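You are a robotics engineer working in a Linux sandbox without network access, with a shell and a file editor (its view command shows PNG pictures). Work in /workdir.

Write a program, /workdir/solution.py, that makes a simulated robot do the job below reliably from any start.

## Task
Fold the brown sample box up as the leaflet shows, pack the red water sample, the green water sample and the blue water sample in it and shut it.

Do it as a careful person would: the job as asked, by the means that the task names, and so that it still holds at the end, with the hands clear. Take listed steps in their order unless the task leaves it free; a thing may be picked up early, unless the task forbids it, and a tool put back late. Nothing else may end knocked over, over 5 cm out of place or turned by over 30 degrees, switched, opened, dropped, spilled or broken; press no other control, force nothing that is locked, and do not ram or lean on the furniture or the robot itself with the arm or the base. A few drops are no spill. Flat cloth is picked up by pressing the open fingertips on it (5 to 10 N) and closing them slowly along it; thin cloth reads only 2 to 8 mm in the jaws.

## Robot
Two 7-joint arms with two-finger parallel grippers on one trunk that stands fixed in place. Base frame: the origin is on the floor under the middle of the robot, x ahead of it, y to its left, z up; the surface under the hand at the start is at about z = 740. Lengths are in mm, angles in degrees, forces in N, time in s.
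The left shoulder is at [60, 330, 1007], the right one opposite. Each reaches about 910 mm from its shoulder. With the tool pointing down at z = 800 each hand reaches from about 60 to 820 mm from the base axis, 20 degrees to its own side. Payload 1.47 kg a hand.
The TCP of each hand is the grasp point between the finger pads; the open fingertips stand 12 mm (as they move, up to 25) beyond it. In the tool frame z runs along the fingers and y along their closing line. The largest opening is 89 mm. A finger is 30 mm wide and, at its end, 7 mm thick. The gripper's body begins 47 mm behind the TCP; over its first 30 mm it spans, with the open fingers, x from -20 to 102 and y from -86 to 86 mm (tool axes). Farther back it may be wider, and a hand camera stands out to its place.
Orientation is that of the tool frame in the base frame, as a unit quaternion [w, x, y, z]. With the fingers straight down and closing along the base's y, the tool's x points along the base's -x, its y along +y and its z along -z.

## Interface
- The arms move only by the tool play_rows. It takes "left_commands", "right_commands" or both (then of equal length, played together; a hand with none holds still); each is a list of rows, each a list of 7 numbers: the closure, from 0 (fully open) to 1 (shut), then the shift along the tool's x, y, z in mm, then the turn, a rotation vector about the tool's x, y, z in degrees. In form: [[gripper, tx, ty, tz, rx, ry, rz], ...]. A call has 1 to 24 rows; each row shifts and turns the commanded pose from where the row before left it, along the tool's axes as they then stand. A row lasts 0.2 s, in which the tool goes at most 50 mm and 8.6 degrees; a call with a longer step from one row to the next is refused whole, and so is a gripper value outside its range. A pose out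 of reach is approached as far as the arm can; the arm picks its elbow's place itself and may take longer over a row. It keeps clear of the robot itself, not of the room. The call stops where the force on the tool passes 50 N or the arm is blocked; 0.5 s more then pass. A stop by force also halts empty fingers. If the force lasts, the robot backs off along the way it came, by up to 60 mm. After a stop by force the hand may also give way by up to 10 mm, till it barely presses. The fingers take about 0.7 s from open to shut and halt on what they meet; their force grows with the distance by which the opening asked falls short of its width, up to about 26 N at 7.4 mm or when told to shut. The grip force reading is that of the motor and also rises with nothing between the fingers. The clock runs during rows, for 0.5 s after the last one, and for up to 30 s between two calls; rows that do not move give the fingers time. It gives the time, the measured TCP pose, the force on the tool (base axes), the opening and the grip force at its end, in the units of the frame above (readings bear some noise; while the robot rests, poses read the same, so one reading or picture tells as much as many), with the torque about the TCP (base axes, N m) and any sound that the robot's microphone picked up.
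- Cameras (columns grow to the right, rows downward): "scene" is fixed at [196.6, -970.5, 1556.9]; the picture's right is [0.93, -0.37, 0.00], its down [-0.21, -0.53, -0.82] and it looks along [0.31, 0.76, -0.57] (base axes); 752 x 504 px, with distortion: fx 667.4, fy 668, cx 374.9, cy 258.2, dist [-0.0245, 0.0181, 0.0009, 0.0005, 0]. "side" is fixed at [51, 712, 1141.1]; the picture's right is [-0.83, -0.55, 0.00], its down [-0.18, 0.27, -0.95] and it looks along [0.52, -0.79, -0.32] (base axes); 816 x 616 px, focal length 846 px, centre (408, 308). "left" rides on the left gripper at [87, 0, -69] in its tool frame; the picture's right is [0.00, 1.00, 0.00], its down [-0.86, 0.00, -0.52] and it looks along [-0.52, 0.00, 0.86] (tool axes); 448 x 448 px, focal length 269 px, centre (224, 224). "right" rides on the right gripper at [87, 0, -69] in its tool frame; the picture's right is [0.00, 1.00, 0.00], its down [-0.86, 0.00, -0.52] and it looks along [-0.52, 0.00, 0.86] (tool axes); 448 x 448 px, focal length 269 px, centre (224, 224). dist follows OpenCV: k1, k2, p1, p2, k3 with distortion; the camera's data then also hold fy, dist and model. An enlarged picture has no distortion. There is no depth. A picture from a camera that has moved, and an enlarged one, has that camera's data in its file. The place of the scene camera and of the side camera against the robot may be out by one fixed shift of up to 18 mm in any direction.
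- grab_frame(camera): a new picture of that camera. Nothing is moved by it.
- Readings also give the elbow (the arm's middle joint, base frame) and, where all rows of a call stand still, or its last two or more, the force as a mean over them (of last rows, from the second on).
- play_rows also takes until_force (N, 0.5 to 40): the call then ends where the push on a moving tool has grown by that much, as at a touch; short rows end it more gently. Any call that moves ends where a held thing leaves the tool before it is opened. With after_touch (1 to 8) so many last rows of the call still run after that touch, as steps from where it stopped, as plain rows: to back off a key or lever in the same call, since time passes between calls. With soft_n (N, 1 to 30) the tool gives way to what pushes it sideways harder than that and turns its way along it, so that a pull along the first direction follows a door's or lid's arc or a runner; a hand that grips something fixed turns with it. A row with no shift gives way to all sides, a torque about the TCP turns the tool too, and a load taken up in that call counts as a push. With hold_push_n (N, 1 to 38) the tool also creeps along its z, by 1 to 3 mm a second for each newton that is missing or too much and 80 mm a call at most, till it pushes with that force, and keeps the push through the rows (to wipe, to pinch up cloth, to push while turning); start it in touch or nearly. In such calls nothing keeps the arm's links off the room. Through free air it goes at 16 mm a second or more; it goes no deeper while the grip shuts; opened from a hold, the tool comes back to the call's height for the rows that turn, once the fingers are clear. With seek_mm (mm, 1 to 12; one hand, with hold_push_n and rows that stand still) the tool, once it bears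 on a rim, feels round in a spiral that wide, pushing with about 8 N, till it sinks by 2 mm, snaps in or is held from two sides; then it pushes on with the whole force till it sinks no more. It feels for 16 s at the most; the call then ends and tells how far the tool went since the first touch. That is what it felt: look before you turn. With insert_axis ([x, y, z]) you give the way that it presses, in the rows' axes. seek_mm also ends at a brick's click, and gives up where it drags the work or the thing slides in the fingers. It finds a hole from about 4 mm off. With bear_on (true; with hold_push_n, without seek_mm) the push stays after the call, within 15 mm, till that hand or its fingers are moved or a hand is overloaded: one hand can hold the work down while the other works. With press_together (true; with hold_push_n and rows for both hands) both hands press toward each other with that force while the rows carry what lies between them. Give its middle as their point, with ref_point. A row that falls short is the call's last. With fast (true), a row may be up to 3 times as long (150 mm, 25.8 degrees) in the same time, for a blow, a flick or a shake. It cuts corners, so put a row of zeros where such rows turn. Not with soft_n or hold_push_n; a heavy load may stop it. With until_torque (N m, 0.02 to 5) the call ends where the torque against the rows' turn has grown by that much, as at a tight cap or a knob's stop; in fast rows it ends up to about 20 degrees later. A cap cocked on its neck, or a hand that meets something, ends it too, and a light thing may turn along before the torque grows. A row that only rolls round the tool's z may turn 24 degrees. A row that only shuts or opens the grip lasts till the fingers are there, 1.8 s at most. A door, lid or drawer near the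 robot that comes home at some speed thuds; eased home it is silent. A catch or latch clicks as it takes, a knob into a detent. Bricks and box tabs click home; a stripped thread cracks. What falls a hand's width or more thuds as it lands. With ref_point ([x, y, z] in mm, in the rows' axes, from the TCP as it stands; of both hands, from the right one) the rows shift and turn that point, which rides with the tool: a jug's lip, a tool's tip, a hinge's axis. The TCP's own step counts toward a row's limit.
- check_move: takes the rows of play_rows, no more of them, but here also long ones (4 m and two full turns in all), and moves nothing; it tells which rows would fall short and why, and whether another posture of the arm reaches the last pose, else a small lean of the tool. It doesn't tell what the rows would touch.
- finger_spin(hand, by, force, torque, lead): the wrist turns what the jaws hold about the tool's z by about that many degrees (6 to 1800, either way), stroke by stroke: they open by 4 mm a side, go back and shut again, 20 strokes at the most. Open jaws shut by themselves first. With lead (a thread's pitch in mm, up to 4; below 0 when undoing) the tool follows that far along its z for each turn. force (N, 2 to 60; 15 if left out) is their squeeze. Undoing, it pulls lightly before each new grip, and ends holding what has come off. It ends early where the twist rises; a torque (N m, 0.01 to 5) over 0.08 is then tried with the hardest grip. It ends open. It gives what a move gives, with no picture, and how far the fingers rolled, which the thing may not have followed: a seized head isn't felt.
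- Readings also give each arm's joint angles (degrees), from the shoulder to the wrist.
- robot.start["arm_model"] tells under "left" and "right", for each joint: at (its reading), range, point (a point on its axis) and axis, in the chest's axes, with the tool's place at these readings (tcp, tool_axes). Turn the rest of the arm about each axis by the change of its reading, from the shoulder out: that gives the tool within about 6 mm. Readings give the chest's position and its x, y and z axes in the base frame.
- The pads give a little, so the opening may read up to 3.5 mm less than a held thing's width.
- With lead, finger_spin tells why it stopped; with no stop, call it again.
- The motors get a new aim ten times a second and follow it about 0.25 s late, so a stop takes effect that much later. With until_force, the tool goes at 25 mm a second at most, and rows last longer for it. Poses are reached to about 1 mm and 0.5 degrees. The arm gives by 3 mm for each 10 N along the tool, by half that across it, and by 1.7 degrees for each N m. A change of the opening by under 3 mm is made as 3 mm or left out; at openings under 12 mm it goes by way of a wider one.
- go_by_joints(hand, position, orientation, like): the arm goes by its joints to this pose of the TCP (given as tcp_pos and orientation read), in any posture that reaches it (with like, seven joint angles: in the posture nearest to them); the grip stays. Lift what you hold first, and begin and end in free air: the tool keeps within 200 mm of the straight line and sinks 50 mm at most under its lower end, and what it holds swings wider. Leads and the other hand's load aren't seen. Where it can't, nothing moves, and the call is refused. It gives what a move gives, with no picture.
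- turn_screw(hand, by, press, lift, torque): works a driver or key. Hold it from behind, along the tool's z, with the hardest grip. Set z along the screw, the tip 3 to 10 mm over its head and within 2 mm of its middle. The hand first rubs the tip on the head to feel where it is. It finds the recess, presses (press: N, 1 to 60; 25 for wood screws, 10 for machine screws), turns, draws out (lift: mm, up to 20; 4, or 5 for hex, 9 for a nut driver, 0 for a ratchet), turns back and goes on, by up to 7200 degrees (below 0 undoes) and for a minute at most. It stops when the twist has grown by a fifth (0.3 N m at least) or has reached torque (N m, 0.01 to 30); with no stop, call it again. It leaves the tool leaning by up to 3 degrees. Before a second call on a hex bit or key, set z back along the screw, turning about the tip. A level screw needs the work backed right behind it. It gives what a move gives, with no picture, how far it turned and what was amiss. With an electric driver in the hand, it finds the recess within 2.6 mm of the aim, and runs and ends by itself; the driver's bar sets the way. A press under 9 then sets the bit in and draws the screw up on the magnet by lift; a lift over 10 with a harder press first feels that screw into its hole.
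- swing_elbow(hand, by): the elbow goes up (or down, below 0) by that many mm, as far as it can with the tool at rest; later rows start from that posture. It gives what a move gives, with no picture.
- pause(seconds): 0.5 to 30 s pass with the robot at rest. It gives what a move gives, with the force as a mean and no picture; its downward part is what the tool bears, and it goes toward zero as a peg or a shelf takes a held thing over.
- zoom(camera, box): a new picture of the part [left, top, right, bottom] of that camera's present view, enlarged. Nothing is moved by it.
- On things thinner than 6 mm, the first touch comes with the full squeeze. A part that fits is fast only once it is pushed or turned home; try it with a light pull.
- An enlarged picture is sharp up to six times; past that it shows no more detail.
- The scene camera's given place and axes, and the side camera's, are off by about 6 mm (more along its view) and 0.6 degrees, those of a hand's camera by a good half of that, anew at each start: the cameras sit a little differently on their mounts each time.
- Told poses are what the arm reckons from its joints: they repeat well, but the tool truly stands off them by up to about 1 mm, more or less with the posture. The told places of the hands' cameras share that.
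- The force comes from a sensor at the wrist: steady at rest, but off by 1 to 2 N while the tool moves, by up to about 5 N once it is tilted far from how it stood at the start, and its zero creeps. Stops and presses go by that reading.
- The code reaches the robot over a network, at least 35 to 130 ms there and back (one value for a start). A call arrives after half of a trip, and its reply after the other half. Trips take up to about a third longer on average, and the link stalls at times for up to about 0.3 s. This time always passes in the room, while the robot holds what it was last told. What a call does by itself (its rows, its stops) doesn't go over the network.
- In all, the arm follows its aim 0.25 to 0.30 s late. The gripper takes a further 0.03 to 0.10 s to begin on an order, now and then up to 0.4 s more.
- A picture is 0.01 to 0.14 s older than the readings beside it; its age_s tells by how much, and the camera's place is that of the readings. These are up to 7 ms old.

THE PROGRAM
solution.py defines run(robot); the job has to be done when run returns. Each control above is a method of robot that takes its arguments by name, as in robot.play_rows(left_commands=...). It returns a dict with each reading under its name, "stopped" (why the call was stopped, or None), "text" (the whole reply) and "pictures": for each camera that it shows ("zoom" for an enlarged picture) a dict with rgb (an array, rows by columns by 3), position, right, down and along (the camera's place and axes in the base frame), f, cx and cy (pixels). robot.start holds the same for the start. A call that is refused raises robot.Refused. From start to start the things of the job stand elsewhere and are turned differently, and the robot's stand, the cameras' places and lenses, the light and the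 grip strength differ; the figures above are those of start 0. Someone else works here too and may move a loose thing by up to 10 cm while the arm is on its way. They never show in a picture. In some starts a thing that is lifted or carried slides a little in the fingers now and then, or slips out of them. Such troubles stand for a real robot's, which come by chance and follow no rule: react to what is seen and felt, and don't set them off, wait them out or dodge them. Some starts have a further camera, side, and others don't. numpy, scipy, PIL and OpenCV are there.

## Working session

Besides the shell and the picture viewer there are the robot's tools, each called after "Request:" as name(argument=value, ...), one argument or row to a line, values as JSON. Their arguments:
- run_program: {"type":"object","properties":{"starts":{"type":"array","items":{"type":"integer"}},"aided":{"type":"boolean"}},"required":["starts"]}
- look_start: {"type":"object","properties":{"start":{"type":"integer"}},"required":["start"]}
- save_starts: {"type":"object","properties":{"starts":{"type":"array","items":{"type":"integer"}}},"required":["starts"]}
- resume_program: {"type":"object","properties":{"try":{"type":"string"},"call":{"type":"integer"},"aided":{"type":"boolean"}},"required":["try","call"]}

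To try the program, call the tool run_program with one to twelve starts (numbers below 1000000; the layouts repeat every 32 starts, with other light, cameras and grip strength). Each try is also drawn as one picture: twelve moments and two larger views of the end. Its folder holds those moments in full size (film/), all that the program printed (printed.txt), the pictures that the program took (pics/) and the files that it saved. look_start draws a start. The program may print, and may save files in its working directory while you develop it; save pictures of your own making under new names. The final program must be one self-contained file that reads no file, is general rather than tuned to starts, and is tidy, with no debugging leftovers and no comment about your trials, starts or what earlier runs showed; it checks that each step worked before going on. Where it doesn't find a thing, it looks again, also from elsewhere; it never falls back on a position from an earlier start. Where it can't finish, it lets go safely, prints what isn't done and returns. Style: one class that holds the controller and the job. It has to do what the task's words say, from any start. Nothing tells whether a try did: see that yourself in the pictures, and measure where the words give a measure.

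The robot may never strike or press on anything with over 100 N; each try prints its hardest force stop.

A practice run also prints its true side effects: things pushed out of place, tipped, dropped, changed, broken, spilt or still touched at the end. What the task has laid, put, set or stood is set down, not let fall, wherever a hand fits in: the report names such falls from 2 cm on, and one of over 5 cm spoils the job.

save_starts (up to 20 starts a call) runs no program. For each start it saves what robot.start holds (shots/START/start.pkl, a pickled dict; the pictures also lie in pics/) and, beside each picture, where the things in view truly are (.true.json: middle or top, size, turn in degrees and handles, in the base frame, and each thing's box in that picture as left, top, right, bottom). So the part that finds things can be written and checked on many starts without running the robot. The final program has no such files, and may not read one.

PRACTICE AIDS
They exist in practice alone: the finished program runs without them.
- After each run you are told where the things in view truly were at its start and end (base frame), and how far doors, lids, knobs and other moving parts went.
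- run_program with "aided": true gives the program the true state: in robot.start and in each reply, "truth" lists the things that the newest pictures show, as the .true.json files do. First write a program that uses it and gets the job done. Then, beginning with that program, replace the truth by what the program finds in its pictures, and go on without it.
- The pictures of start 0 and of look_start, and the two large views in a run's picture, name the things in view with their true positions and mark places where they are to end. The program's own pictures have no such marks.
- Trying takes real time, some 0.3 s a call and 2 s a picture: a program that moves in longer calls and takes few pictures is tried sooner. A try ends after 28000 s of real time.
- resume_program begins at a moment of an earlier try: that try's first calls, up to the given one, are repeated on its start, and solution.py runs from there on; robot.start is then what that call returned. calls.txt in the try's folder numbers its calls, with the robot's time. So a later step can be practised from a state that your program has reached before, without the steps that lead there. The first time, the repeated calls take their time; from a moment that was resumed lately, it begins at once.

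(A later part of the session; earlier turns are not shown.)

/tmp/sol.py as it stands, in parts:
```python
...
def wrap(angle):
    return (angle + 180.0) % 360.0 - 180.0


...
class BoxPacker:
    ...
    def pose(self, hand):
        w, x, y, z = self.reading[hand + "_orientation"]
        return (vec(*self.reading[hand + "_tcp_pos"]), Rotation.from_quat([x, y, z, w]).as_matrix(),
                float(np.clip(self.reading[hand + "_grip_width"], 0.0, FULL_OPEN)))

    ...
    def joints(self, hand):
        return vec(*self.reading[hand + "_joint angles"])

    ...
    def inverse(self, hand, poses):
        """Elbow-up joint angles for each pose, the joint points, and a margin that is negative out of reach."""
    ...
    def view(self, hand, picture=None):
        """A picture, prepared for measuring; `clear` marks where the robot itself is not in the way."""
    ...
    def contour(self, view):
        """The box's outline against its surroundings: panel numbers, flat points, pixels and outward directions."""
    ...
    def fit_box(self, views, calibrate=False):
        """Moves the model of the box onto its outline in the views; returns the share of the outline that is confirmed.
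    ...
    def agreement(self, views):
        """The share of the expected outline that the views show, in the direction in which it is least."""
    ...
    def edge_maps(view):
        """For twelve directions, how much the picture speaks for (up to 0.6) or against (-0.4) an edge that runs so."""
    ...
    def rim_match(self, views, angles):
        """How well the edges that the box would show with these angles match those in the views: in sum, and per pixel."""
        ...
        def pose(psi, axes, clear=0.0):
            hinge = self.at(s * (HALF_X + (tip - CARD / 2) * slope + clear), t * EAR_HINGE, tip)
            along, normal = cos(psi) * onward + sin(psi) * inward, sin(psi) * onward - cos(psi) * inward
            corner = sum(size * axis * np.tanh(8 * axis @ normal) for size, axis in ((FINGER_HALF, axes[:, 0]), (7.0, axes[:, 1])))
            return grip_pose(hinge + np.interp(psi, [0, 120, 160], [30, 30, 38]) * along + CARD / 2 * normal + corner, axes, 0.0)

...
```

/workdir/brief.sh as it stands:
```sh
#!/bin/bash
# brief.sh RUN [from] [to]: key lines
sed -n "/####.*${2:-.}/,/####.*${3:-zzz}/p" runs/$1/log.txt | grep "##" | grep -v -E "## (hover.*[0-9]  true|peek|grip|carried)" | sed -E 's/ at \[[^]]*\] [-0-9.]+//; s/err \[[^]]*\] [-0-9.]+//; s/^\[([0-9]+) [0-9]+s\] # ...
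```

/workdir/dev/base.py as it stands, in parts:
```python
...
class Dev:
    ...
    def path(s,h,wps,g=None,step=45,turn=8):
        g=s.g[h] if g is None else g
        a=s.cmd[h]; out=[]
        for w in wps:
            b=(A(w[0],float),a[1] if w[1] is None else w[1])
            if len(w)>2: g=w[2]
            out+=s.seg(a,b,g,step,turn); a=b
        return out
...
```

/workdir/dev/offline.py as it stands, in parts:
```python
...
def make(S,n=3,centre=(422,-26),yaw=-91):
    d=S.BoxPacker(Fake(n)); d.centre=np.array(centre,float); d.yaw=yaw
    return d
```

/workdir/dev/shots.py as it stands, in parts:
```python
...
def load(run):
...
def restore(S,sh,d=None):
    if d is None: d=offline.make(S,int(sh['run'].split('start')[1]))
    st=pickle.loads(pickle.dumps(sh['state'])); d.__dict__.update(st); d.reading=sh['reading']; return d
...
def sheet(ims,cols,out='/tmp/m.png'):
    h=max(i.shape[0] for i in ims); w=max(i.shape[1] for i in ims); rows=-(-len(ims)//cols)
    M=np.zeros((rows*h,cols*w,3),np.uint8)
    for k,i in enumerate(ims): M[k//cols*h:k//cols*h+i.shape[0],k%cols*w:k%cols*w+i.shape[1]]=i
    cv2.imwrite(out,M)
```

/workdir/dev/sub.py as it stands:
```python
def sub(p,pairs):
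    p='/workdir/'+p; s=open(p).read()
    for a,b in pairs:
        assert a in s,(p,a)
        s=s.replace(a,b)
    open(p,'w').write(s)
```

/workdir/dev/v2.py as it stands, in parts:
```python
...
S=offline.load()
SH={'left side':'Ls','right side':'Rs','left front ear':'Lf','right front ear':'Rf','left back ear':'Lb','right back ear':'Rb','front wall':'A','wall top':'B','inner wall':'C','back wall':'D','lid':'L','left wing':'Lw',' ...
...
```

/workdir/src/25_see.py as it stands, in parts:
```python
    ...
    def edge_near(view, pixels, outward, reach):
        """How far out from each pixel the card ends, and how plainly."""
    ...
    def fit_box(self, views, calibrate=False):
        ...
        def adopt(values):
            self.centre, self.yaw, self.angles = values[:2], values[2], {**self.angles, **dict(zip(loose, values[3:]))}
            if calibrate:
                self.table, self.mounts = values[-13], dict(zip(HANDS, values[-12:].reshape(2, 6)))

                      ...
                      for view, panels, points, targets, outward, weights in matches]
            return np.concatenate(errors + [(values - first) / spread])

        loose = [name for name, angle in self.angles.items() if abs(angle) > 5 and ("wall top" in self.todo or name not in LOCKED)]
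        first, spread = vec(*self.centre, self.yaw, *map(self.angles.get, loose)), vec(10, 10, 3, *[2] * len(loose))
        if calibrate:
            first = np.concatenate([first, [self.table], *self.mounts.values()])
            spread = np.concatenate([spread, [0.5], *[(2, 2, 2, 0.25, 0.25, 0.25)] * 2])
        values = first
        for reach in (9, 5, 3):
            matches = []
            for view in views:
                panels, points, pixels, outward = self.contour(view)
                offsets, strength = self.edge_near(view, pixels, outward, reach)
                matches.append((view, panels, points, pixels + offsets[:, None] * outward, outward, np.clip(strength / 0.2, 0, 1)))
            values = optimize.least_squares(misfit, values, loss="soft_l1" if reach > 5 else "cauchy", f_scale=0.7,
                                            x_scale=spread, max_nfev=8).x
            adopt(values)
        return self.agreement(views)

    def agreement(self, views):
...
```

View /tmp/m.png

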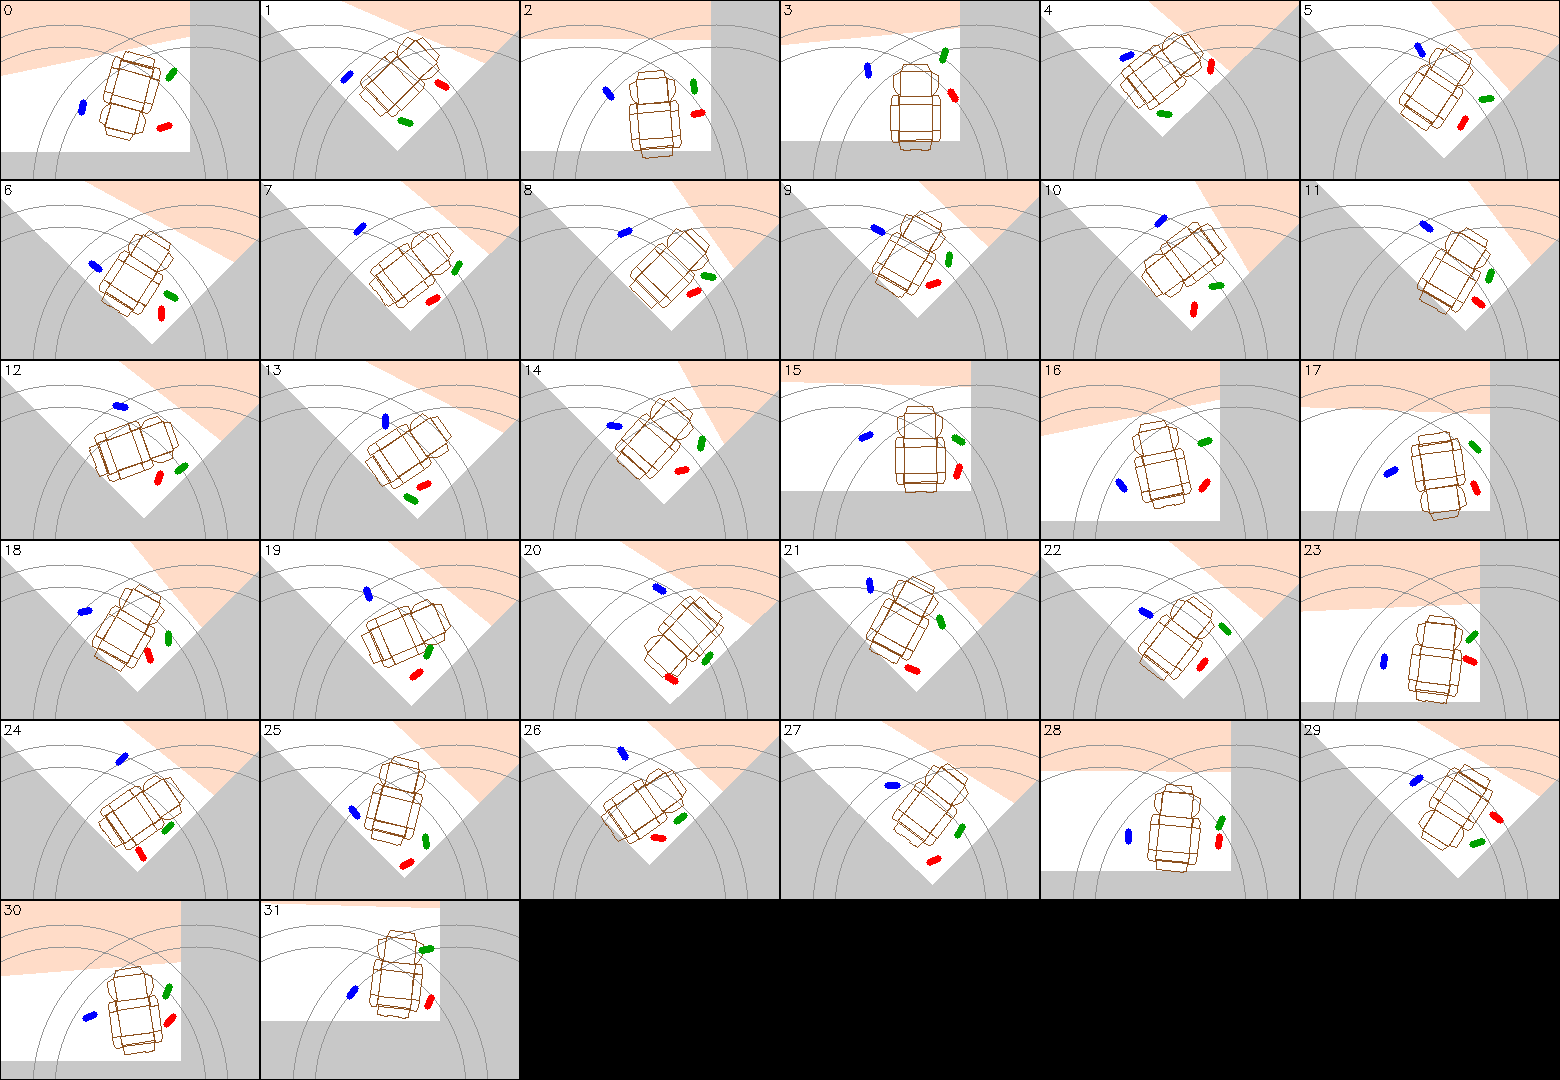

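```bash
cd /workdir && awk '/####.*wall top/{f=1} f' runs/055_start13/log.txt | cut -c1-230 | tail -32; python3 - <<'EOF'
import pickle,numpy as np
np.set_printoptions(precision=0,suppress=True,linewidth=200)
sh,st=pickle.load(open('/workdir/runs/055_start13/dev.pkl','rb'))
for s in sh[-12:]:
    if s['hand']=='left': print(s['call'],s['tag'],np.array(s['reading']['left_joint angles']),np.array(s['reading']['right_joint angles']))
print(st[max(st)]['model']['left']['range'])
EOF
sed -n '244,256p' runs/055_start13/calls.txt | cut -c1-200
```

```text
[241 431s]  2 r tip [ 48.7 -61.5  53.5] e [0.  0.2 3. ] F [ 0.8 -2.6  9.3] w 0.0 0.0 g 20.7
[242 432s]  2 l tip [-45.4 -66.6  15.5] e [-0.6  0.5  5.7] F [-3.2 -2.7 11.6] w 9.3 2.0 g 28.6
[242 432s]  2 r tip [ 48.7 -61.3  53.3] e [0.  1.1 5.8] F [ 0.3 -2.3 16.9] w 0.0 0.0 g 21.1
[243 433s]  2 l tip [-45.4 -66.5  15.4] e [-0.6  0.5  8.6] F [-4.  -3.3 15.1] w 9.3 2.0 g 28.2
[243 433s]  2 r tip [ 48.8 -61.3  53.4] e [0.2 1.9 8.8] F [ 0.5 -4.  22.8] w 0.0 0.0 g 20.8
[244 434s]  2 l tip [-45.2 -66.5  15. ] e [-0.5  0.6 10.9] F [-3.6 -3.7 19.2] w 9.3 2.0 g 27.9
[244 434s]  2 r tip [ 48.9 -60.9  53. ] e [ 0.3  3.4 11.4] F [ 0.6 -3.4 29.2] w 0.0 0.0 g 20.9
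[245 435s]  1 l tip [-45.1 -66.4  12.9] e [-0.5  0.7 10.2] F [-4.1 -3.1 19. ] w 9.6 2.0 g 27.6
[245 435s]  2 r tip [ 48.7 -60.2  51.4] e [ 0.1  5.  12.8] F [ 1.1 -1.4 32.4] w 0.0 0.0 g 20.4
[245 435s] ## SOUND heard: click, click
[246 436s]  1 l tip [-45.8 -66.9  12.5] e [-0.7 -0.5 -0.4] F [ 0.5 -0.2 -0.3] w 24.3 24.0 g 0.0
[247 437s]  2 r tip [ 48.2 -65.1  59.1] e [-0.5  0.3  0.7] F [0.3 0.1 0.3] w 0.0 0.0 g 20.6
[248 438s]  2 l tip [-46.  -66.3  94.8] e [-0.9  0.  -0.3] F [ 0.5 -0.1 -0.1] w 24.3 24.0 g 0.0
[248 438s]  1 r tip [ 49.1 -65.5  97.1] e [ 0.4 -0.2  0.5] F [ 0.1 -0.3  0.1] w 0.0 0.0 g 20.7
[249 440s] 12 l tip [-128.9    4.5  205.2] e [ 72.3 -70.5 -97.9] F [ 0.3 -0.3 -0.5] w 88.9 88.9 g 0.0
[249 440s]  9 r tip [149.3  34.2 258.5] e [-24.7 -28.4 -44.4] F [ 0.2 -0.3  0.2] w 88.3 88.9 g 0.1
[249 440s] ## SHORT left hand out of reach, approached as far as the arm can: row 7 (row 7: joint 6, 7 at its end (1 is at the shoulder); short by 22.0 mm and 14.0 degrees)
[250 441s] elbows (array([ 154.,   82., 1142.]), array([0., 0., 0.]), 274) (array([  41., -328., 1304.]), array([0., 0., 0.]), 3)
[251 442s]  6 l tip [-129.4    5.2  205.4] e [ 71.8 -69.8 -97.7] F [-0.  -0.2 -0.1] w 88.9 88.9 g 0.1
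[251 442s]  2 r tip [162.6  48.1 279.9] e [-12.6 -14.4 -22.8] F [ 0.1 -0.5  0.2] w 88.3 88.9 g 0.1
[251 442s] ## SHORT left hand out of reach, approached as far as the arm can: row 1 (row 1: joint 6, 7 at its end (1 is at the shoulder); short by 23.0 mm and 14.0 degrees)
[252 443s] elbows (array([ 155.,   82., 1142.]), array([0., 0., 0.]), 274) (array([  53., -328., 1305.]), array([0., 0., 0.]), 2)
[253 444s]  6 l tip [-131.1    5.3  205.2] e [ 70.1 -69.7 -97.9] F [ 0.3 -0.2 -0.1] w 88.9 88.9 g 0.0
[253 444s]  1 r tip [176.3  62.8 303.1] e [-0.2  0.3  0.4] F [ 0.2 -0.1  0.2] w 88.3 88.9 g 0.0
[253 444s] ## SHORT left hand out of reach, approached as far as the arm can: row 1 (row 1: joint 6, 7 at its end (1 is at the shoulder); short by 23.0 mm and 14.0 degrees)
[254 444s] elbows (array([ 154.,   82., 1143.]), array([0., 0., 0.]), 274) (array([  66., -327., 1305.]), array([0., 0., 0.]), 3)
[255 447s]  7 l tip [-530.2 -109.3  267. ] e [-0.1 -2.4 -0.9] F [ 0.2 -0.  -0.2] w 88.9 88.9 g 0.1
[255 447s]  4 r tip [ 268.8 -133.8  267.6] e [-0.7 -0.6 -0.1] F [ 0.3 -0.3 -0.1] w 88.3 88.9 g 0.0
[255 447s] elbows (array([ 112.,  195., 1267.]), array([0., 0., 0.]), 241) (array([-119., -316., 1244.]), array([0., 0., 0.]), 36)
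[256 448s]  1 l tip [-529.5 -106.   268. ] e [0.5 0.9 0.1] F [ 0.2  0.1 -0.5] w 88.9 88.9 g 0.1
[256 448s]  1 r tip [ 269.1 -133.8  267.6] e [-0.4 -0.6 -0.1] F [ 0.4 -0.3 -0.1] w 88.3 88.9 g 0.1
[256 448s] ## END ['wall top', 'left wing', 'right wing', 'flap', 'back wall', 'lid']
165 check right front ear [ 15.  -3.  18. 106.   1.  77. 123.] [  1. -18.   2. 120.   0.  77.  93.]
168 hover inner wall [ 37.  20.  30. 119. -22.  44. 173.] [ 12.  40.  11.  85.   6.  93. 110.]
196 check wall top,inner wall [ 27.   1.   6. 101.   0.  78. 123.] [  1. -14.   1. 117.   0.  77.  92.]
200 hover front wall [ 39.  21.  26. 117. -21.  43. -10.] [ 9. 40. 14. 86.  5. 93. 20.]
220 check front wall,wall top,inner wall [ 29.   0.   5. 102.  -0.  78. 124.] [  2. -16.   0. 118.  -0.  77.  92.]
223 hover wall top [ 42.   3.  11. 143. -36.   7.  -5.] [ 13.  37.  10.  86.   7.  95. 109.]
[[-175.0, 175.0], [-116.0, 118.0], [-175.0, 175.0], [-3.0, 181.0], [-175.0, 175.0], [-95.0, 178.0], [-175.0, 175.0]]
244 433.6 s play_rows
245 434.6 s play_rows
246 435.5 s play_rows
247 436.6 s play_rows
248 437.6 s play_rows
249 439.8 s play_rows
250 440.8 s swing_elbow
251 441.6 s play_rows
252 442.6 s swing_elbow
253 443.5 s play_rows
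254 444.4 s swing_elbow
255 446.7 s play_rows
256 447.6 s play_rows
```

```bash
cd /workdir && cat dev/v5.py; W=170 ./brief.sh 055_start1 "flap" | tr ';' '\n' | tail -42
```

```text
"""Replays the vision of a run in order, carrying the measured angles along (hover fits too)."""
import sys,time; sys.path.insert(0,'/workdir/dev')
from v2 import *
for run in sys.argv[1:]:
    sh,st=load(run); angles={}; i=0; H=[]; C=[]; lastplace=None
    while i<len(sh):
        a=sh[i]; pair=i+1<len(sh) and a['hand']=='left' and sh[i+1]['hand']=='right' and sh[i+1]['call']==a['call']+1
        b=sh[i+1] if pair else a; i+=2 if pair else 1
        if not b['place'] or not a['tag'].startswith(('check','hover')): continue
        true={k:b['truth'][k]['now'] for k in SH if k in b['truth']}
        d=restore(S,a); V=[view(d,x) for x in ([a,b] if pair else [a])]
        if not d.todo: continue
        name=d.todo[0]; goal=S.FOLDS[name][0]; d.angles=dict(angles)
        if 'wall top' not in d.todo: d.angles.update(S.LOCKED)
        t=time.time()
        if a['tag'].startswith('hover'):
            if lastplace is not None: d.centre,d.yaw=d.centre+lastplace[0],d.yaw+lastplace[1]
            ok=d.fit_box(V); guesses=[{}]; info=f"share {ok:.2f} n{len(V)}"; ok=ok>0.5
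        else:
            guesses=[goal,{k:angles.get(k,0.0) for k in goal}] if a['tag'][6:] else [{}]
            ok=d.locate_box(V,guesses,range(-60,61,4)); info=[(round(f[0]),round(float(f[1]),2)) for f in d.found]
        t=time.time()-t; angles=d.angles
        e=d.centre-b['place'][0]; ey=S.wrap(d.yaw-b['place'][1])
        (H if a['tag'].startswith('hover') else C).append((np.linalg.norm(e),abs(ey),t))
        keys=list(guesses[0])+[k for k in ('left side','right side',*S.EARS) if set(S.EARS)&set(d.todo) and k not in guesses[0]]
        errs={k:d.angles.get(k,0)-true.get(k,0) for k in keys}
        sm=sum(errs[k] for k in guesses[0])
        bad=not ok or np.linalg.norm(e)>2.2 or abs(ey)>1.0 or abs(sm)>12 or any(abs(x)>(9 if k not in('wall top','inner wall') else 25) for k,x in errs.items())
        if bad: print(run,b['call'],a['tag'][:5],name,ok,f"e {np.linalg.norm(e):.1f} {ey:.1f}",' '.join(f"{SH[k]}={d.angles.get(k,0):.0f}/{true.get(k,0):.0f}" for k in keys if abs(errs[k])>6 or k in guesses[0]),info,flush=True)
    print(run,'hover',np.mean(H,0).round(2),'check',np.mean(C,0).round(2),flush=True)
317 flap
322 agreement 0.68 0.8 -0.1
323 pair 30 right 0 left 20
342 check1 0.29 F=81 VISION-OFF true Ls=89 Rs=89 Lf=90 Rf=90 Lb=89 Rb=89 A=89 B=79 C=100 Lw=95 Rw=95 F=54
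342 slide the box
342 pack the red sample
342 carry red (([ 574.8, -259.5]), np.float64(62.0)) -> (([611. , 22.3]), np.float64(-120.91255945891726))
360 check1 0.34 true Ls=89 Rs=89 Lf=90 Rf=90 Lb=89 Rb=89 A=89 B=79 C=100 Lw=95 Rw=95 F=54
360 pack the green sample
360 carry green (([686.7, 296.2]), np.float64(26.0)) -> (([577.4, 52.7]), np.float64(-120.86461485750749))
378 check1 0.34 true Ls=89 Rs=89 Lf=90 Rf=90 Lb=89 Rb=89 A=89 B=79 C=100 Lw=95 Rw=95 F=54
378 pack the blue sample
378 carry blue (([ 632.4, -344.5]), np.float64(0.0)) -> (([538.7, 75.7]), np.float64(-120.89773394922304))
395 check1 0.28 VISION-OFF true Ls=89 Rs=89 Lf=90 Rf=90 Lb=89 Rb=89 A=89 B=79 C=100 Lw=95 Rw=95 F=54
395 back wall
398 agreement 0.45 10.6 1.6
401 check1 0.27 VISION-OFF true Ls=89 Rs=89 Lf=90 Rf=90 Lb=89 Rb=89 A=89 B=79 C=100 Lw=95 Rw=95 F=54
402 hover VISION-OFF true Ls=89 Rs=89 Lf=90 Rf=90 Lb=89 Rb=89 A=89 B=79 C=100 Lw=95 Rw=95 F=54
403 pair 15 right 3 left 0
407 SHORT right hand out of reach, approached as far as the arm can: row 12 (row 12: joint 1 at its end (1 is at the shoulder)
 short by 12.0 mm and 5.0 degrees)
411 STOP row 13 (right hand): the force on the tool passed its limit at 50 N (the readings are from after the stop)
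 t
411 TROUBLE the right hand is blocked
423 UNTWIST [16.4 18.5 2.3 78.8 -0.8 82.7 38.6] [ 157.3 -25.3 -126.9 79.4 -19.9 85.1 49.4] [16.3 18.4 2.3 78.9 -0.8 82.7 38.5] [-15.6 -46.4 -0.5 146. -0.2 80.5 3.9]
427 check3 0.37 D=8 L=10 true Ls=89 Rs=89 Lf=90 Rf=90 Lb=89 Rb=89 A=89 B=79 C=100 D=7 L=10 Lw=95 Rw=90 F=54
430 agreement 0.74 1.5 0.3
431 pair 23 right 3 left 0
448 check1 0.36 D=50 L=21 true Ls=89 Rs=89 Lf=90 Rf=90 Lb=89 Rb=90 A=89 B=79 C=100 D=48 L=23 Lw=95 Rw=90 F=54
448 lid
451 agreement 0.75 1.1 -0.4
452 pair 25 right 0 left 0
464 STOP row 4 (right hand): the held thing left the tool
 the commanded pose is now the measured one
474 check1 0.40 D=87 L=96 true Ls=90 Rs=90 Lf=90 Rf=90 Lb=90 Rb=90 A=90 B=78 C=101 D=87 L=96 Lw=94 Rw=90 F=84
478 END []
```

```bash
cd /workdir && cat dev/v2.py | head -30; cat > dev/v7.py <<'EOF'
import sys; sys.path.insert(0,'/workdir/dev')
from v2 import *
run=sys.argv[1]; sh,st=load(run); ims=[]
for call in map(int,sys.argv[2:]):
    i=max(k for k,s in enumerate(sh) if s['call']<=call and s['hand']=='right'); a,b=sh[i-1],sh[i]
    d=restore(S,a); V=[view(d,x) for x in (a,b)]
    for v in V: v.edges=d.edge_maps(v)
    true={k:b['truth'][k]['now'] for k in SH if k in b['truth']}
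    print(call,a['tag'],'start err',(d.centre-b['place'][0]).round(1),round(S.wrap(d.yaw-b['place'][1]),1),{SH[k]:round(x) for k,x in d.angles.items()})
    if a['tag'].endswith('flap'): d.angles['flap']=54
    print(' at start',d.rim_match(V,{}),d.agreement(V))
    r=d.fit_box(V); print(' fit',(d.centre-b['place'][0]).round(1),round(S.wrap(d.yaw-b['place'][1]),1),r,d.rim_match(V,{}))
    for v in V:
        im=cv2.resize(v.rgb[...,::-1],None,fx=3,fy=3,interpolation=cv2.INTER_CUBIC); p,q,px,o=d.contour(v)
        for x in px: cv2.circle(im,tuple(int(t) for t in (x+0.5)*3),1,(0,255,0),-1)
        c=((px.mean(0))*3).astype(int); c=np.clip(c,300,1044); ims.append(im[c[1]-300:c[1]+300,c[0]-300:c[0]+300])
    d.centre,d.yaw=b['place']; d.angles=true; print(' true',d.rim_match(V,{}),d.agreement(V))
    r=d.fit_box(V); print(' fit from true',(d.centre-b['place'][0]).round(1),round(S.wrap(d.yaw-b['place'][1]),1),r,d.rim_match(V,{}))
sheet(ims,2)
EOF
OMP_NUM_THREADS=1 python3 dev/v7.py 055_start1 342 395
```

```text
import sys,time; sys.path.insert(0,'/workdir/dev')
from shots import *
S=offline.load()
SH={'left side':'Ls','right side':'Rs','left front ear':'Lf','right front ear':'Rf','left back ear':'Lb','right back ear':'Rb','front wall':'A','wall top':'B','inner wall':'C','back wall':'D','lid':'L','left wing':'Lw','right wing':'Rw','flap':'F'}
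def checks(run):
    sh,st=load(run)
    for a,b in zip(sh,sh[1:]):
        if a['tag'].startswith('check') and a['hand']=='left' and b['hand']=='right' and b['call']==a['call']+1 and b['place']:
            yield a,b,{k:b['truth'][k]['now'] for k in SH if k in b['truth']}
if __name__=='__main__':
  for run in sys.argv[1:]:
    for a,b,true in checks(run):
        loose=[x for x in a['tag'][6:].split(',') if x]
        if not loose: continue
        d=restore(S,a); V=[view(d,a),view(d,b)]; d.centre,d.yaw=b['place']; d.angles=dict(true); d.fit_box(V)
        t=time.time()
        for v in V: v.edges=d.edge_maps(v)
        t1=time.time()
        k=loose[0]; A=np.arange(-40,141,3.0); sc=np.array([d.rim_match(V,{k:x}) for x in A]); i=sc.argmax()
        far=np.abs(A-true[k])>15
        print(run,SH[k],f"true {true[k]:.0f} best {A[i]:.0f} margin {sc[~far].max()-sc[far].max():.1f} rival {A[far][sc[far].argmax()]:.0f} t {t1-t:.2f} {time.time()-t1:.2f}")
342 check flap start err [-2.  -0.8] 0.8 {'Lb': 93, 'Rb': 92, 'Lf': 90, 'Rf': 90, 'Ls': 90, 'Rs': 90, 'B': 90, 'C': 90, 'A': 90, 'Lw': 92, 'Rw': 96}
 at start (np.float64(681.464496813564), np.float64(0.3437675304507471)) 0.8203017395618044
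 fit [-4.9 -8.2] 0.5 0.7347701104533938 (np.float64(548.2361683735048), np.float64(0.2859487240385021))
 true (np.float64(693.4795957607332), np.float64(0.34670330969939717)) 0.9202734984498515
 fit from true [-5.  -8.3] 0.5 0.7302030209203425 (np.float64(554.0415372786524), np.float64(0.28772722266055856))
395 check  start err [-0.1 -1.1] 0.5 {'Lb': 111, 'Rb': 93, 'Lf': 90, 'Rf': 90, 'Ls': 90, 'Rs': 90, 'B': 90, 'C': 90, 'A': 90, 'Lw': 93, 'Rw': 95, 'F': 54}
 at start (np.float64(690.0331697329402), np.float64(0.34947034593340853)) 0.8727763225464552
 fit [-5.  -9.4] 0.5 0.6521624405293099 (np.float64(558.4134811098979), np.float64(0.2891373518755122))
 true (np.float64(697.3545528152631), np.float64(0.3454650276440082)) 0.943079810227169
 fit from true [ 0.4 -0.1] 0.5 0.9649141697663087 (np.float64(722.7053509759678), np.float64(0.3585383326752927))
```

View /tmp/m.png

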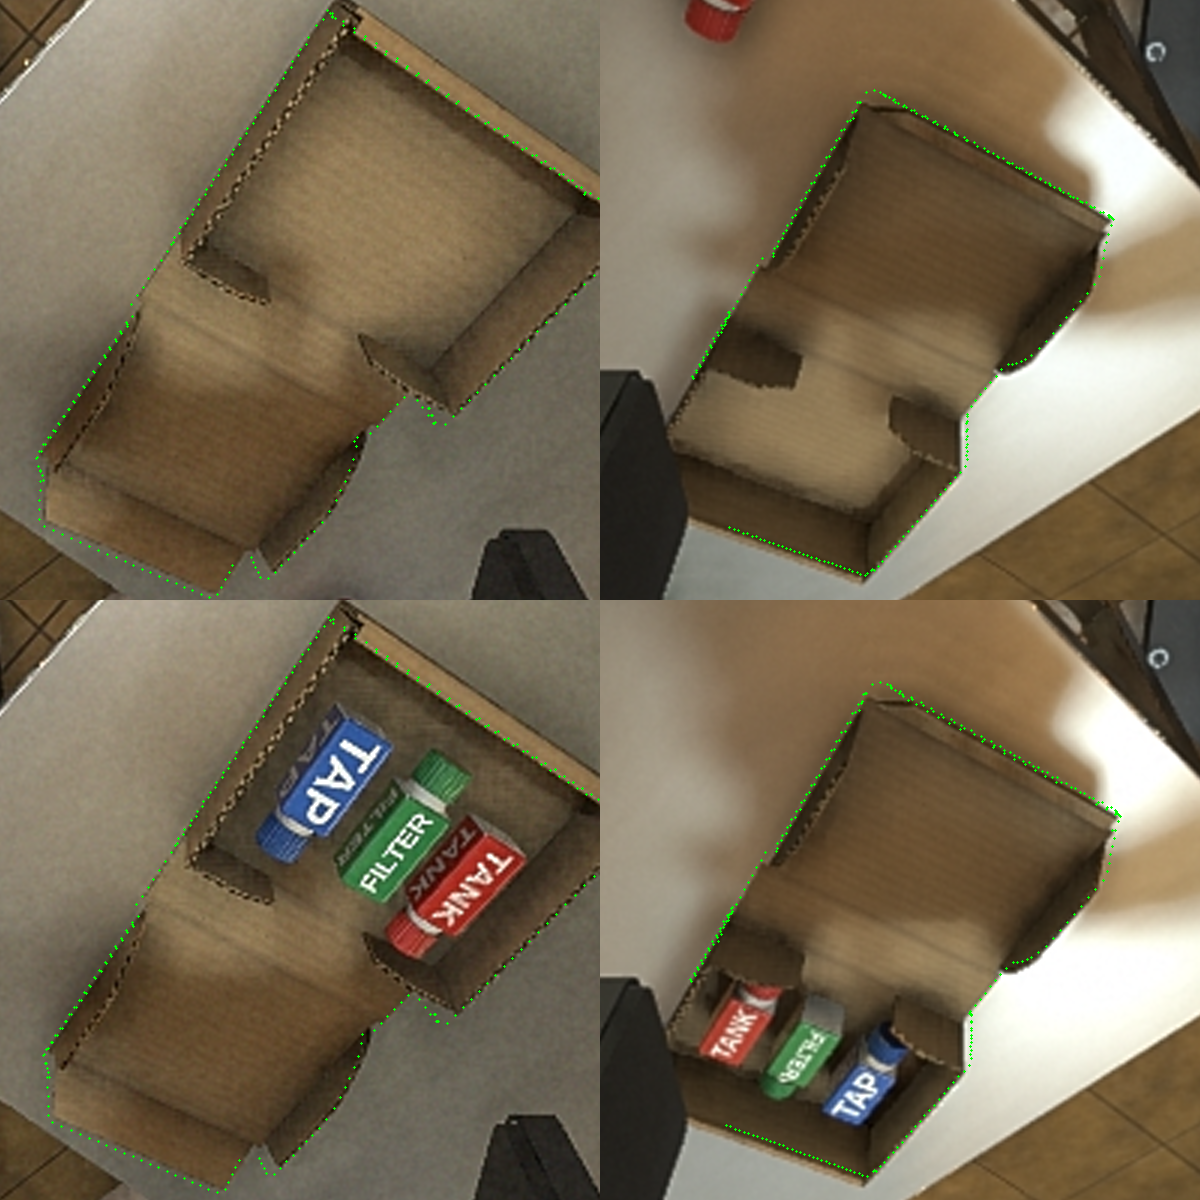

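```bash
cd /workdir && python3 - <<'EOF'
import sys; sys.path.insert(0,'dev')
from sub import sub
sub('src/25_see.py',[('''        values = first
        for reach in (9, 5, 3):
            matches = []
            for view in views:
                panels, points, pixels, outward = self.contour(view)
                offsets, strength = self.edge_near(view, pixels, outward, reach)
                matches.append((view, panels, points, pixels + offsets[:, None] * outward, outward, np.clip(strength / 0.2, 0, 1)))
            values = optimize.least_squares(misfit, values, loss="soft_l1" if reach > 5 else "cauchy", f_scale=0.7,
                                            x_scale=spread, max_nfev=8).x
            adopt(values)
        return self.agreement(views)
''','''        fits = []
        for reaches in ((9, 5, 3), (3, 3)):
            values = first
            for reach in reaches:
                adopt(values)
                matches = []
                for view in views:
                    panels, points, pixels, outward = self.contour(view)
                    offsets, strength = self.edge_near(view, pixels, outward, reach)
                    matches.append((view, panels, points, pixels + offsets[:, None] * outward, outward, np.clip(strength / 0.2, 0, 1)))
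                values = optimize.least_squares(misfit, values, loss="soft_l1" if reach > 5 else "cauchy", f_scale=0.7,
                                                x_scale=spread, max_nfev=8).x
            adopt(values)
            fits.append((self.agreement(views), values))
        share, values = max(fits, key=lambda fit: fit[0])
        adopt(values)
        return share
''')])
EOF
cat > dev/post.py <<'EOF'
import sys; sys.path.insert(0,'/workdir/dev')
from shots import *
S=offline.load(); np.set_printoptions(precision=0,suppress=True,linewidth=200)
for run in sys.argv[1:]:
    sh,st=pickle.load(open(f'/workdir/runs/{run}/dev.pkl','rb')); d=offline.make(S,int(run.split('start')[1])); d.model=st[max(st)]['model']; d.chest=st[max(st)]['chest']; out=[]
    for s in sh:
        if s['hand']!='left' and not s['tag'].startswith('carry'): continue
        d.reading=s['reading']
        for h in S.HANDS:
            j=d.inverse(h,[d.pose(h)])[0][0]; e=d.joints(h)-j
            if np.abs(e).max()>45: out.append(f"{s['call']}{s['tag'][0]}{h[0]}:{e[0]:.0f},{e[2]:.0f},{e[4]:.0f}")
    print(run,len(sh),' '.join(out))
EOF
OMP_NUM_THREADS=1 python3 dev/post.py 055_start{1,10,7,12,13,15}; sed -n '420,424p' runs/055_start1/calls.txt; (OMP_NUM_THREADS=1 python3 dev/v5.py 055_start{1,10,7} > /tmp/a.txt 2>&1 &  OMP_NUM_THREADS=1 python3 dev/v5.py 055_start{12,13,15} > /tmp/b.txt 2>&1; wait); cut -c1-190 /tmp/a.txt /tmp/b.txt
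```

```text
055_start1 98 0sr:-64,78,-29 16hr:-54,59,-51 397hr:59,-62,-23 416cr:49,-43,-11 420cr:97,-90,-13 473cr:67,-66,-3
055_start10 81 0sr:49,-36,-19 2sr:55,-50,-9 5sr:44,-46,4 35cr:49,-32,-27 47cr:49,-32,-26
055_start7 80 0sr:75,-53,-35 5sr:68,-60,-12 8sr:53,-57,6 11sr:53,-46,-12 261hl:-42,45,-50
055_start12 81 0sr:84,-66,-34 3sr:63,-56,-11 6sr:49,-53,6 9sr:50,-44,-10 31cr:51,-52,2 34cr:55,-56,-6 400hr:50,-48,-33
055_start13 53 0sr:107,-70,-55 3sr:64,-57,-11 6sr:49,-53,6 9sr:50,-44,-11 12hr:46,-50,13 33cr:58,-54,-8 38cr:46,-48,-19
055_start15 81 0sr:62,-41,-27 3sr:63,-56,-11 6sr:48,-51,5 9sr:49,-43,-10 12hr:43,-46,11 31cr:49,-43,-11 416cr:61,-67,11
420 703.0 s grab_frame
421 703.1 s grab_frame
422 713.7 s play_rows
423 717.9 s go_by_joints
424 720.0 s play_rows
055_start1 17 hover left side False e 3.2 0.9  share 0.23 n2
055_start1 74 hover right side True e 6.7 0.2  share 0.61 n1
055_start1 94 hover right side True e 1.5 0.3 Ls=97/87 share 0.66 n2
055_start1 188 hover inner wall True e 2.8 -1.7  share 0.50 n2
055_start1 241 check front wall True e 1.6 0.3 A=46/51 B=31/2 C=64/88 [(667, 0.35), (628, 0.33)]
055_start1 275 hover left wing True e 3.8 0.6  share 0.55 n2
055_start1 hover [1.78 0.49 0.14] check [1.06 0.3  1.22]
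055_start10 61 hover right side True e 3.2 -0.4  share 0.62 n1
055_start10 72 hover right side False e 0.2 0.2  share 0.39 n2
055_start10 96 hover left back ear False e 1.1 0.1  share 0.42 n2
055_start10 152 check right front ear True e 0.7 0.0 Rf=101/90 [(704, 0.36), (704, 0.36)]
055_start10 207 hover wall top True e 2.3 -0.1  share 0.82 n2
055_start10 hover [1.08 0.14 0.13] check [0.61 0.15 1.1 ]
055_start7 53 hover right side False e 2.0 0.2  share 0.45 n1
055_start7 hover [0.94 0.17 0.14] check [0.61 0.18 1.15]
055_start12 hover [0.93 0.16 0.13] check [0.79 0.2  1.18]
055_start13 63 hover right side False e 2.5 -0.0  share 0.45 n1
055_start13 121 check right back ear True e 0.5 0.3 Rb=105/88 Lb=102/94 [(673, 0.34), (674, 0.34)]
055_start13 130 check left front ear True e 0.5 0.3 Lf=-14/-13 Rb=98/88 [(708, 0.36), (708, 0.36)]
055_start13 133 check left front ear True e 0.5 0.2 Lf=90/-13 [(331, 0.29), (331, 0.29)]
055_start13 152 check left front ear True e 0.7 -0.1 Lf=93/93 Lb=102/94 Rb=102/88 [(697, 0.35), (697, 0.35)]
055_start13 155 hover right front ear True e 0.6 0.1 Lb=102/94 Rb=102/88 share 0.78 n2
055_start13 166 check right front ear True e 0.9 0.2 Rf=96/89 Rb=105/88 [(682, 0.35), (682, 0.35)]
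055_start13 hover [0.91 0.13 0.14] check [0.59 0.15 1.41]
055_start15 61 hover right side False e 1.9 0.2  share 0.47 n1
055_start15 109 check left back ear True e 0.8 0.2 Lb=101/89 [(641, 0.33), (641, 0.33)]
055_start15 112 hover right back ear True e 2.3 -0.2 Lb=101/89 share 0.85 n2
055_start15 123 check right back ear True e 0.7 0.2 Rb=93/90 Lb=98/89 [(668, 0.35), (670, 0.35)]
055_start15 125 hover left front ear True e 0.6 0.1 Lb=98/89 share 0.78 n1
055_start15 162 check right front ear True e 1.0 0.1 Rf=93/93 Lb=100/89 [(659, 0.33), (659, 0.33)]
055_start15 165 hover inner wall True e 2.5 0.1  share 0.64 n2
055_start15 214 check front wall True e 1.1 -0.1 A=45/50 B=33/3 C=64/85 [(660, 0.34), (535, 0.26)]
055_start15 hover [1.34 0.11 0.14] check [0.75 0.2  1.15]
```

```bash
cd /workdir && for r in 1 12 7 10 15; do echo "== $r"; awk '/####.*wall top/{f=1} /####.*left wing/{f=0} f' runs/055_start$r/log.txt | grep -v elbows | grep -B4 -A3 SOUND | sed -E 's/^\[([0-9]+) [0-9]+s\]/\1/; s/\[ +/[/g; s/  +/ /g' | cut -c1-110; awk '/####.*wall top/{f=1} /####.*left wing/{f=0} f' runs/055_start$r/log.txt | grep -E "check|pair" | sed -E 's/.*true//'; done
```

```text
== 1
265 1 l tip [40.9 -67.6 16.2] e [-3.4 -0.6 14.3] F [7.7 0.7 19.2] w 9.1 2.0 g 14.6
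265 2 r tip [-52. -66.8 50.5] e [-0.9 -3.3 15.5] F [1.6 3.7 19. ] w 0.0 0.0 g 18.4
266 1 l tip [40.5 -67.6 14.6] e [-3.8 -0.6 14.3] F [8.4 1. 19.4] w 9.6 2.0 g 14.2
266 2 r tip [-52.2 -66.5 49. ] e [-1.1 -4. 16.9] F [0.9 3.1 21.1] w 0.0 0.0 g 18.7
266 ## SOUND heard: click, click
267 1 l tip [38. -68. 18.1] e [-2.2 -0.5 3.5] F [0. 0.1 0.1] w 23.7 24.0 g 0.1
268 2 r tip [-50.9 -62.2 51.8] e [0.2 -0.1 -0. ] F [-0.7 1.2 2. ] w 0.0 0.0 g 18.6
269 2 l tip [38.6 -68.2 95.6] e [-1.7 -0.7 2.9] F [-0.1 0. 0.3] w 23.7 24.0 g 0.1
[245 419s] ## pair 15 left 1 right 16
 Ls=89 Rs=89 Lf=90 Rf=90 Lb=89 Rb=89 A=89 B=79 C=100
== 12
233 1 l tip [41.5 -68. 18.1] e [-2.9 -1. 15.3] F [7.9 0.8 21.5] w 9.1 2.0 g 20.8
233 2 r tip [-52.2 -67. 50.2] e [-1.5 -4.7 21.1] F [-0.1 3.7 21.3] w 0.0 0.0 g 23.1
234 1 l tip [41.3 -67.7 16.6] e [-3.1 -0.6 14.5] F [8.2 0.8 21.5] w 9.7 2.0 g 21.4
234 2 r tip [-52.3 -66.3 48.4] e [-1.6 -5.1 22.2] F [-0.3 1.7 23.4] w 0.0 0.0 g 22.6
234 ## SOUND heard: click, click
235 1 l tip [39.1 -68. 20.2] e [-1.9 -0.3 3.6] F [-0. 0.2 1. ] w 23.6 24.0 g 0.0
236 2 r tip [-51.8 -62.5 50.2] e [-1.1 -1.6 4.3] F [-3. -1. 3.3] w 0.0 0.0 g 22.6
237 2 l tip [39.3 -66.9 95.8] e [-1.7 0.7 3.6] F [-0. -0.4 1. ] w 23.6 24.0 g 0.2
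[211 364s] ## pair 14 left 1 right 16
 Ls=89 Rs=89 Lf=90 Rf=90 Lb=89 Rb=97 A=89 B=80 C=99
== 7
228 1 l tip [-43.7 -67.4 15.1] e [0.9 -0.3 9.8] F [-8.1 -1.4 18.5] w 9.5 2.0 g 20.8
228 2 r tip [50.2 -62.3 52.3] e [0.5 4.1 10.3] F [-2.1 -1.3 22.1] w 0.0 0.0 g 19.2
229 1 l tip [-43.7 -67.1 14.4] e [0.9 -0.1 10.8] F [-9.1 -1.4 20.6] w 9.5 2.0 g 20.7
229 2 r tip [50.4 -62. 51.6] e [0.8 4.7 12.6] F [-2.9 -1.1 28.7] w 0.0 0.0 g 19.1
229 ## SOUND heard: click, click
230 1 l tip [-42.8 -67.7 15.6] e [0.7 -0.4 1.2] F [-0.4 -0.3 0.9] w 23.6 24.0 g 0.1
231 2 r tip [49.9 -67. 58.2] e [0.3 -0.2 -0.8] F [-0.9 -1.3 -0.4] w 0.0 0.0 g 19.3
232 2 l tip [-42.5 -67.2 96.1] e [1.1 0.1 0.9] F [-0. -0.4 0.9] w 23.6 24.0 g 0.0
[209 370s] ## pair 25 left 0 right 19
 Ls=89 Rs=89 Lf=90 Rf=90 Lb=89 Rb=87 A=89 B=85 C=94
== 10
232 1 r tip [-44.7 -69.8 14.7] e [-0. -2.7 13.2] F [-5.9 5. 23.5] w 9.2 2.0 g 28.0
233 2 l tip [45.1 -72. 54.7] e [1. -6.8 27.3] F [0.5 4.6 30. ] w 0.0 0.0 g 22.7
233 1 r tip [-44.6 -70. 14.5] e [0.1 -2.9 13.2] F [-5.5 4.5 22.6] w 9.2 2.0 g 28.3
234 1 r tip [-44.7 -70.4 13.7] e [-0.1 -0.4 -0.7] F [-0.1 -0.5 0.3] w 24.4 24.0 g 0.1
234 ## SOUND heard: click, click
235 2 l tip [44.5 -64.7 46.6] e [0.5 -0.1 -0.5] F [0. -0.4 -0.2] w 0.0 0.0 g 23.0
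236 2 l tip [44.5 -64.9 95.2] e [0.5 -0.4 -0.3] F [-0.1 -0.2 0.2] w 0.0 0.0 g 22.3
236 2 r tip [-45.3 -70.9 92.1] e [-0.8 -0.8 -0.7] F [0.1 -0.5 0.2] w 24.4 24.0 g 0.0
[208 375s] ## pair 25 right 2 left 22
 Ls=89 Rs=89 Lf=90 Rf=90 Lb=89 Rb=88 A=89 B=83 C=96
== 15
243 1 l tip [42.2 -67.2 16.5] e [-2.2 -0.1 14.4] F [8.1 0.8 20.9] w 9.4 2.0 g 20.9
243 2 r tip [-52. -65.8 48.5] e [-1.8 -5. 23.2] F [2.5 4. 25.9] w 0.0 0.0 g 22.6
244 1 l tip [42.1 -67. 15. ] e [-2.3 0.1 13.9] F [8.1 1. 20.9] w 9.8 2.0 g 21.3
244 2 r tip [-52. -65.7 47.5] e [-1.9 -6. 25.1] F [1.9 2.7 28.2] w 0.0 0.0 g 22.2
244 ## SOUND heard: click, click
245 1 l tip [40.8 -65.9 16.8] e [-1.1 1.2 1.8] F [0. 0.1 0.4] w 23.8 24.0 g 0.1
246 2 r tip [-51.6 -61.1 48.6] e [-1.3 -1.7 6.6] F [-1. -2. 7.6] w 0.0 0.0 g 22.6
247 2 l tip [41.9 -66.2 93.3] e [-0.1 0.9 1.2] F [-0.1 0.2 0. ] w 23.8 24.0 g 0.0
[219 394s] ## pair 4 left 1 right 16
 Ls=89 Rs=89 Lf=90 Rf=90 Lb=89 Rb=90 A=89 B=83 C=96
```

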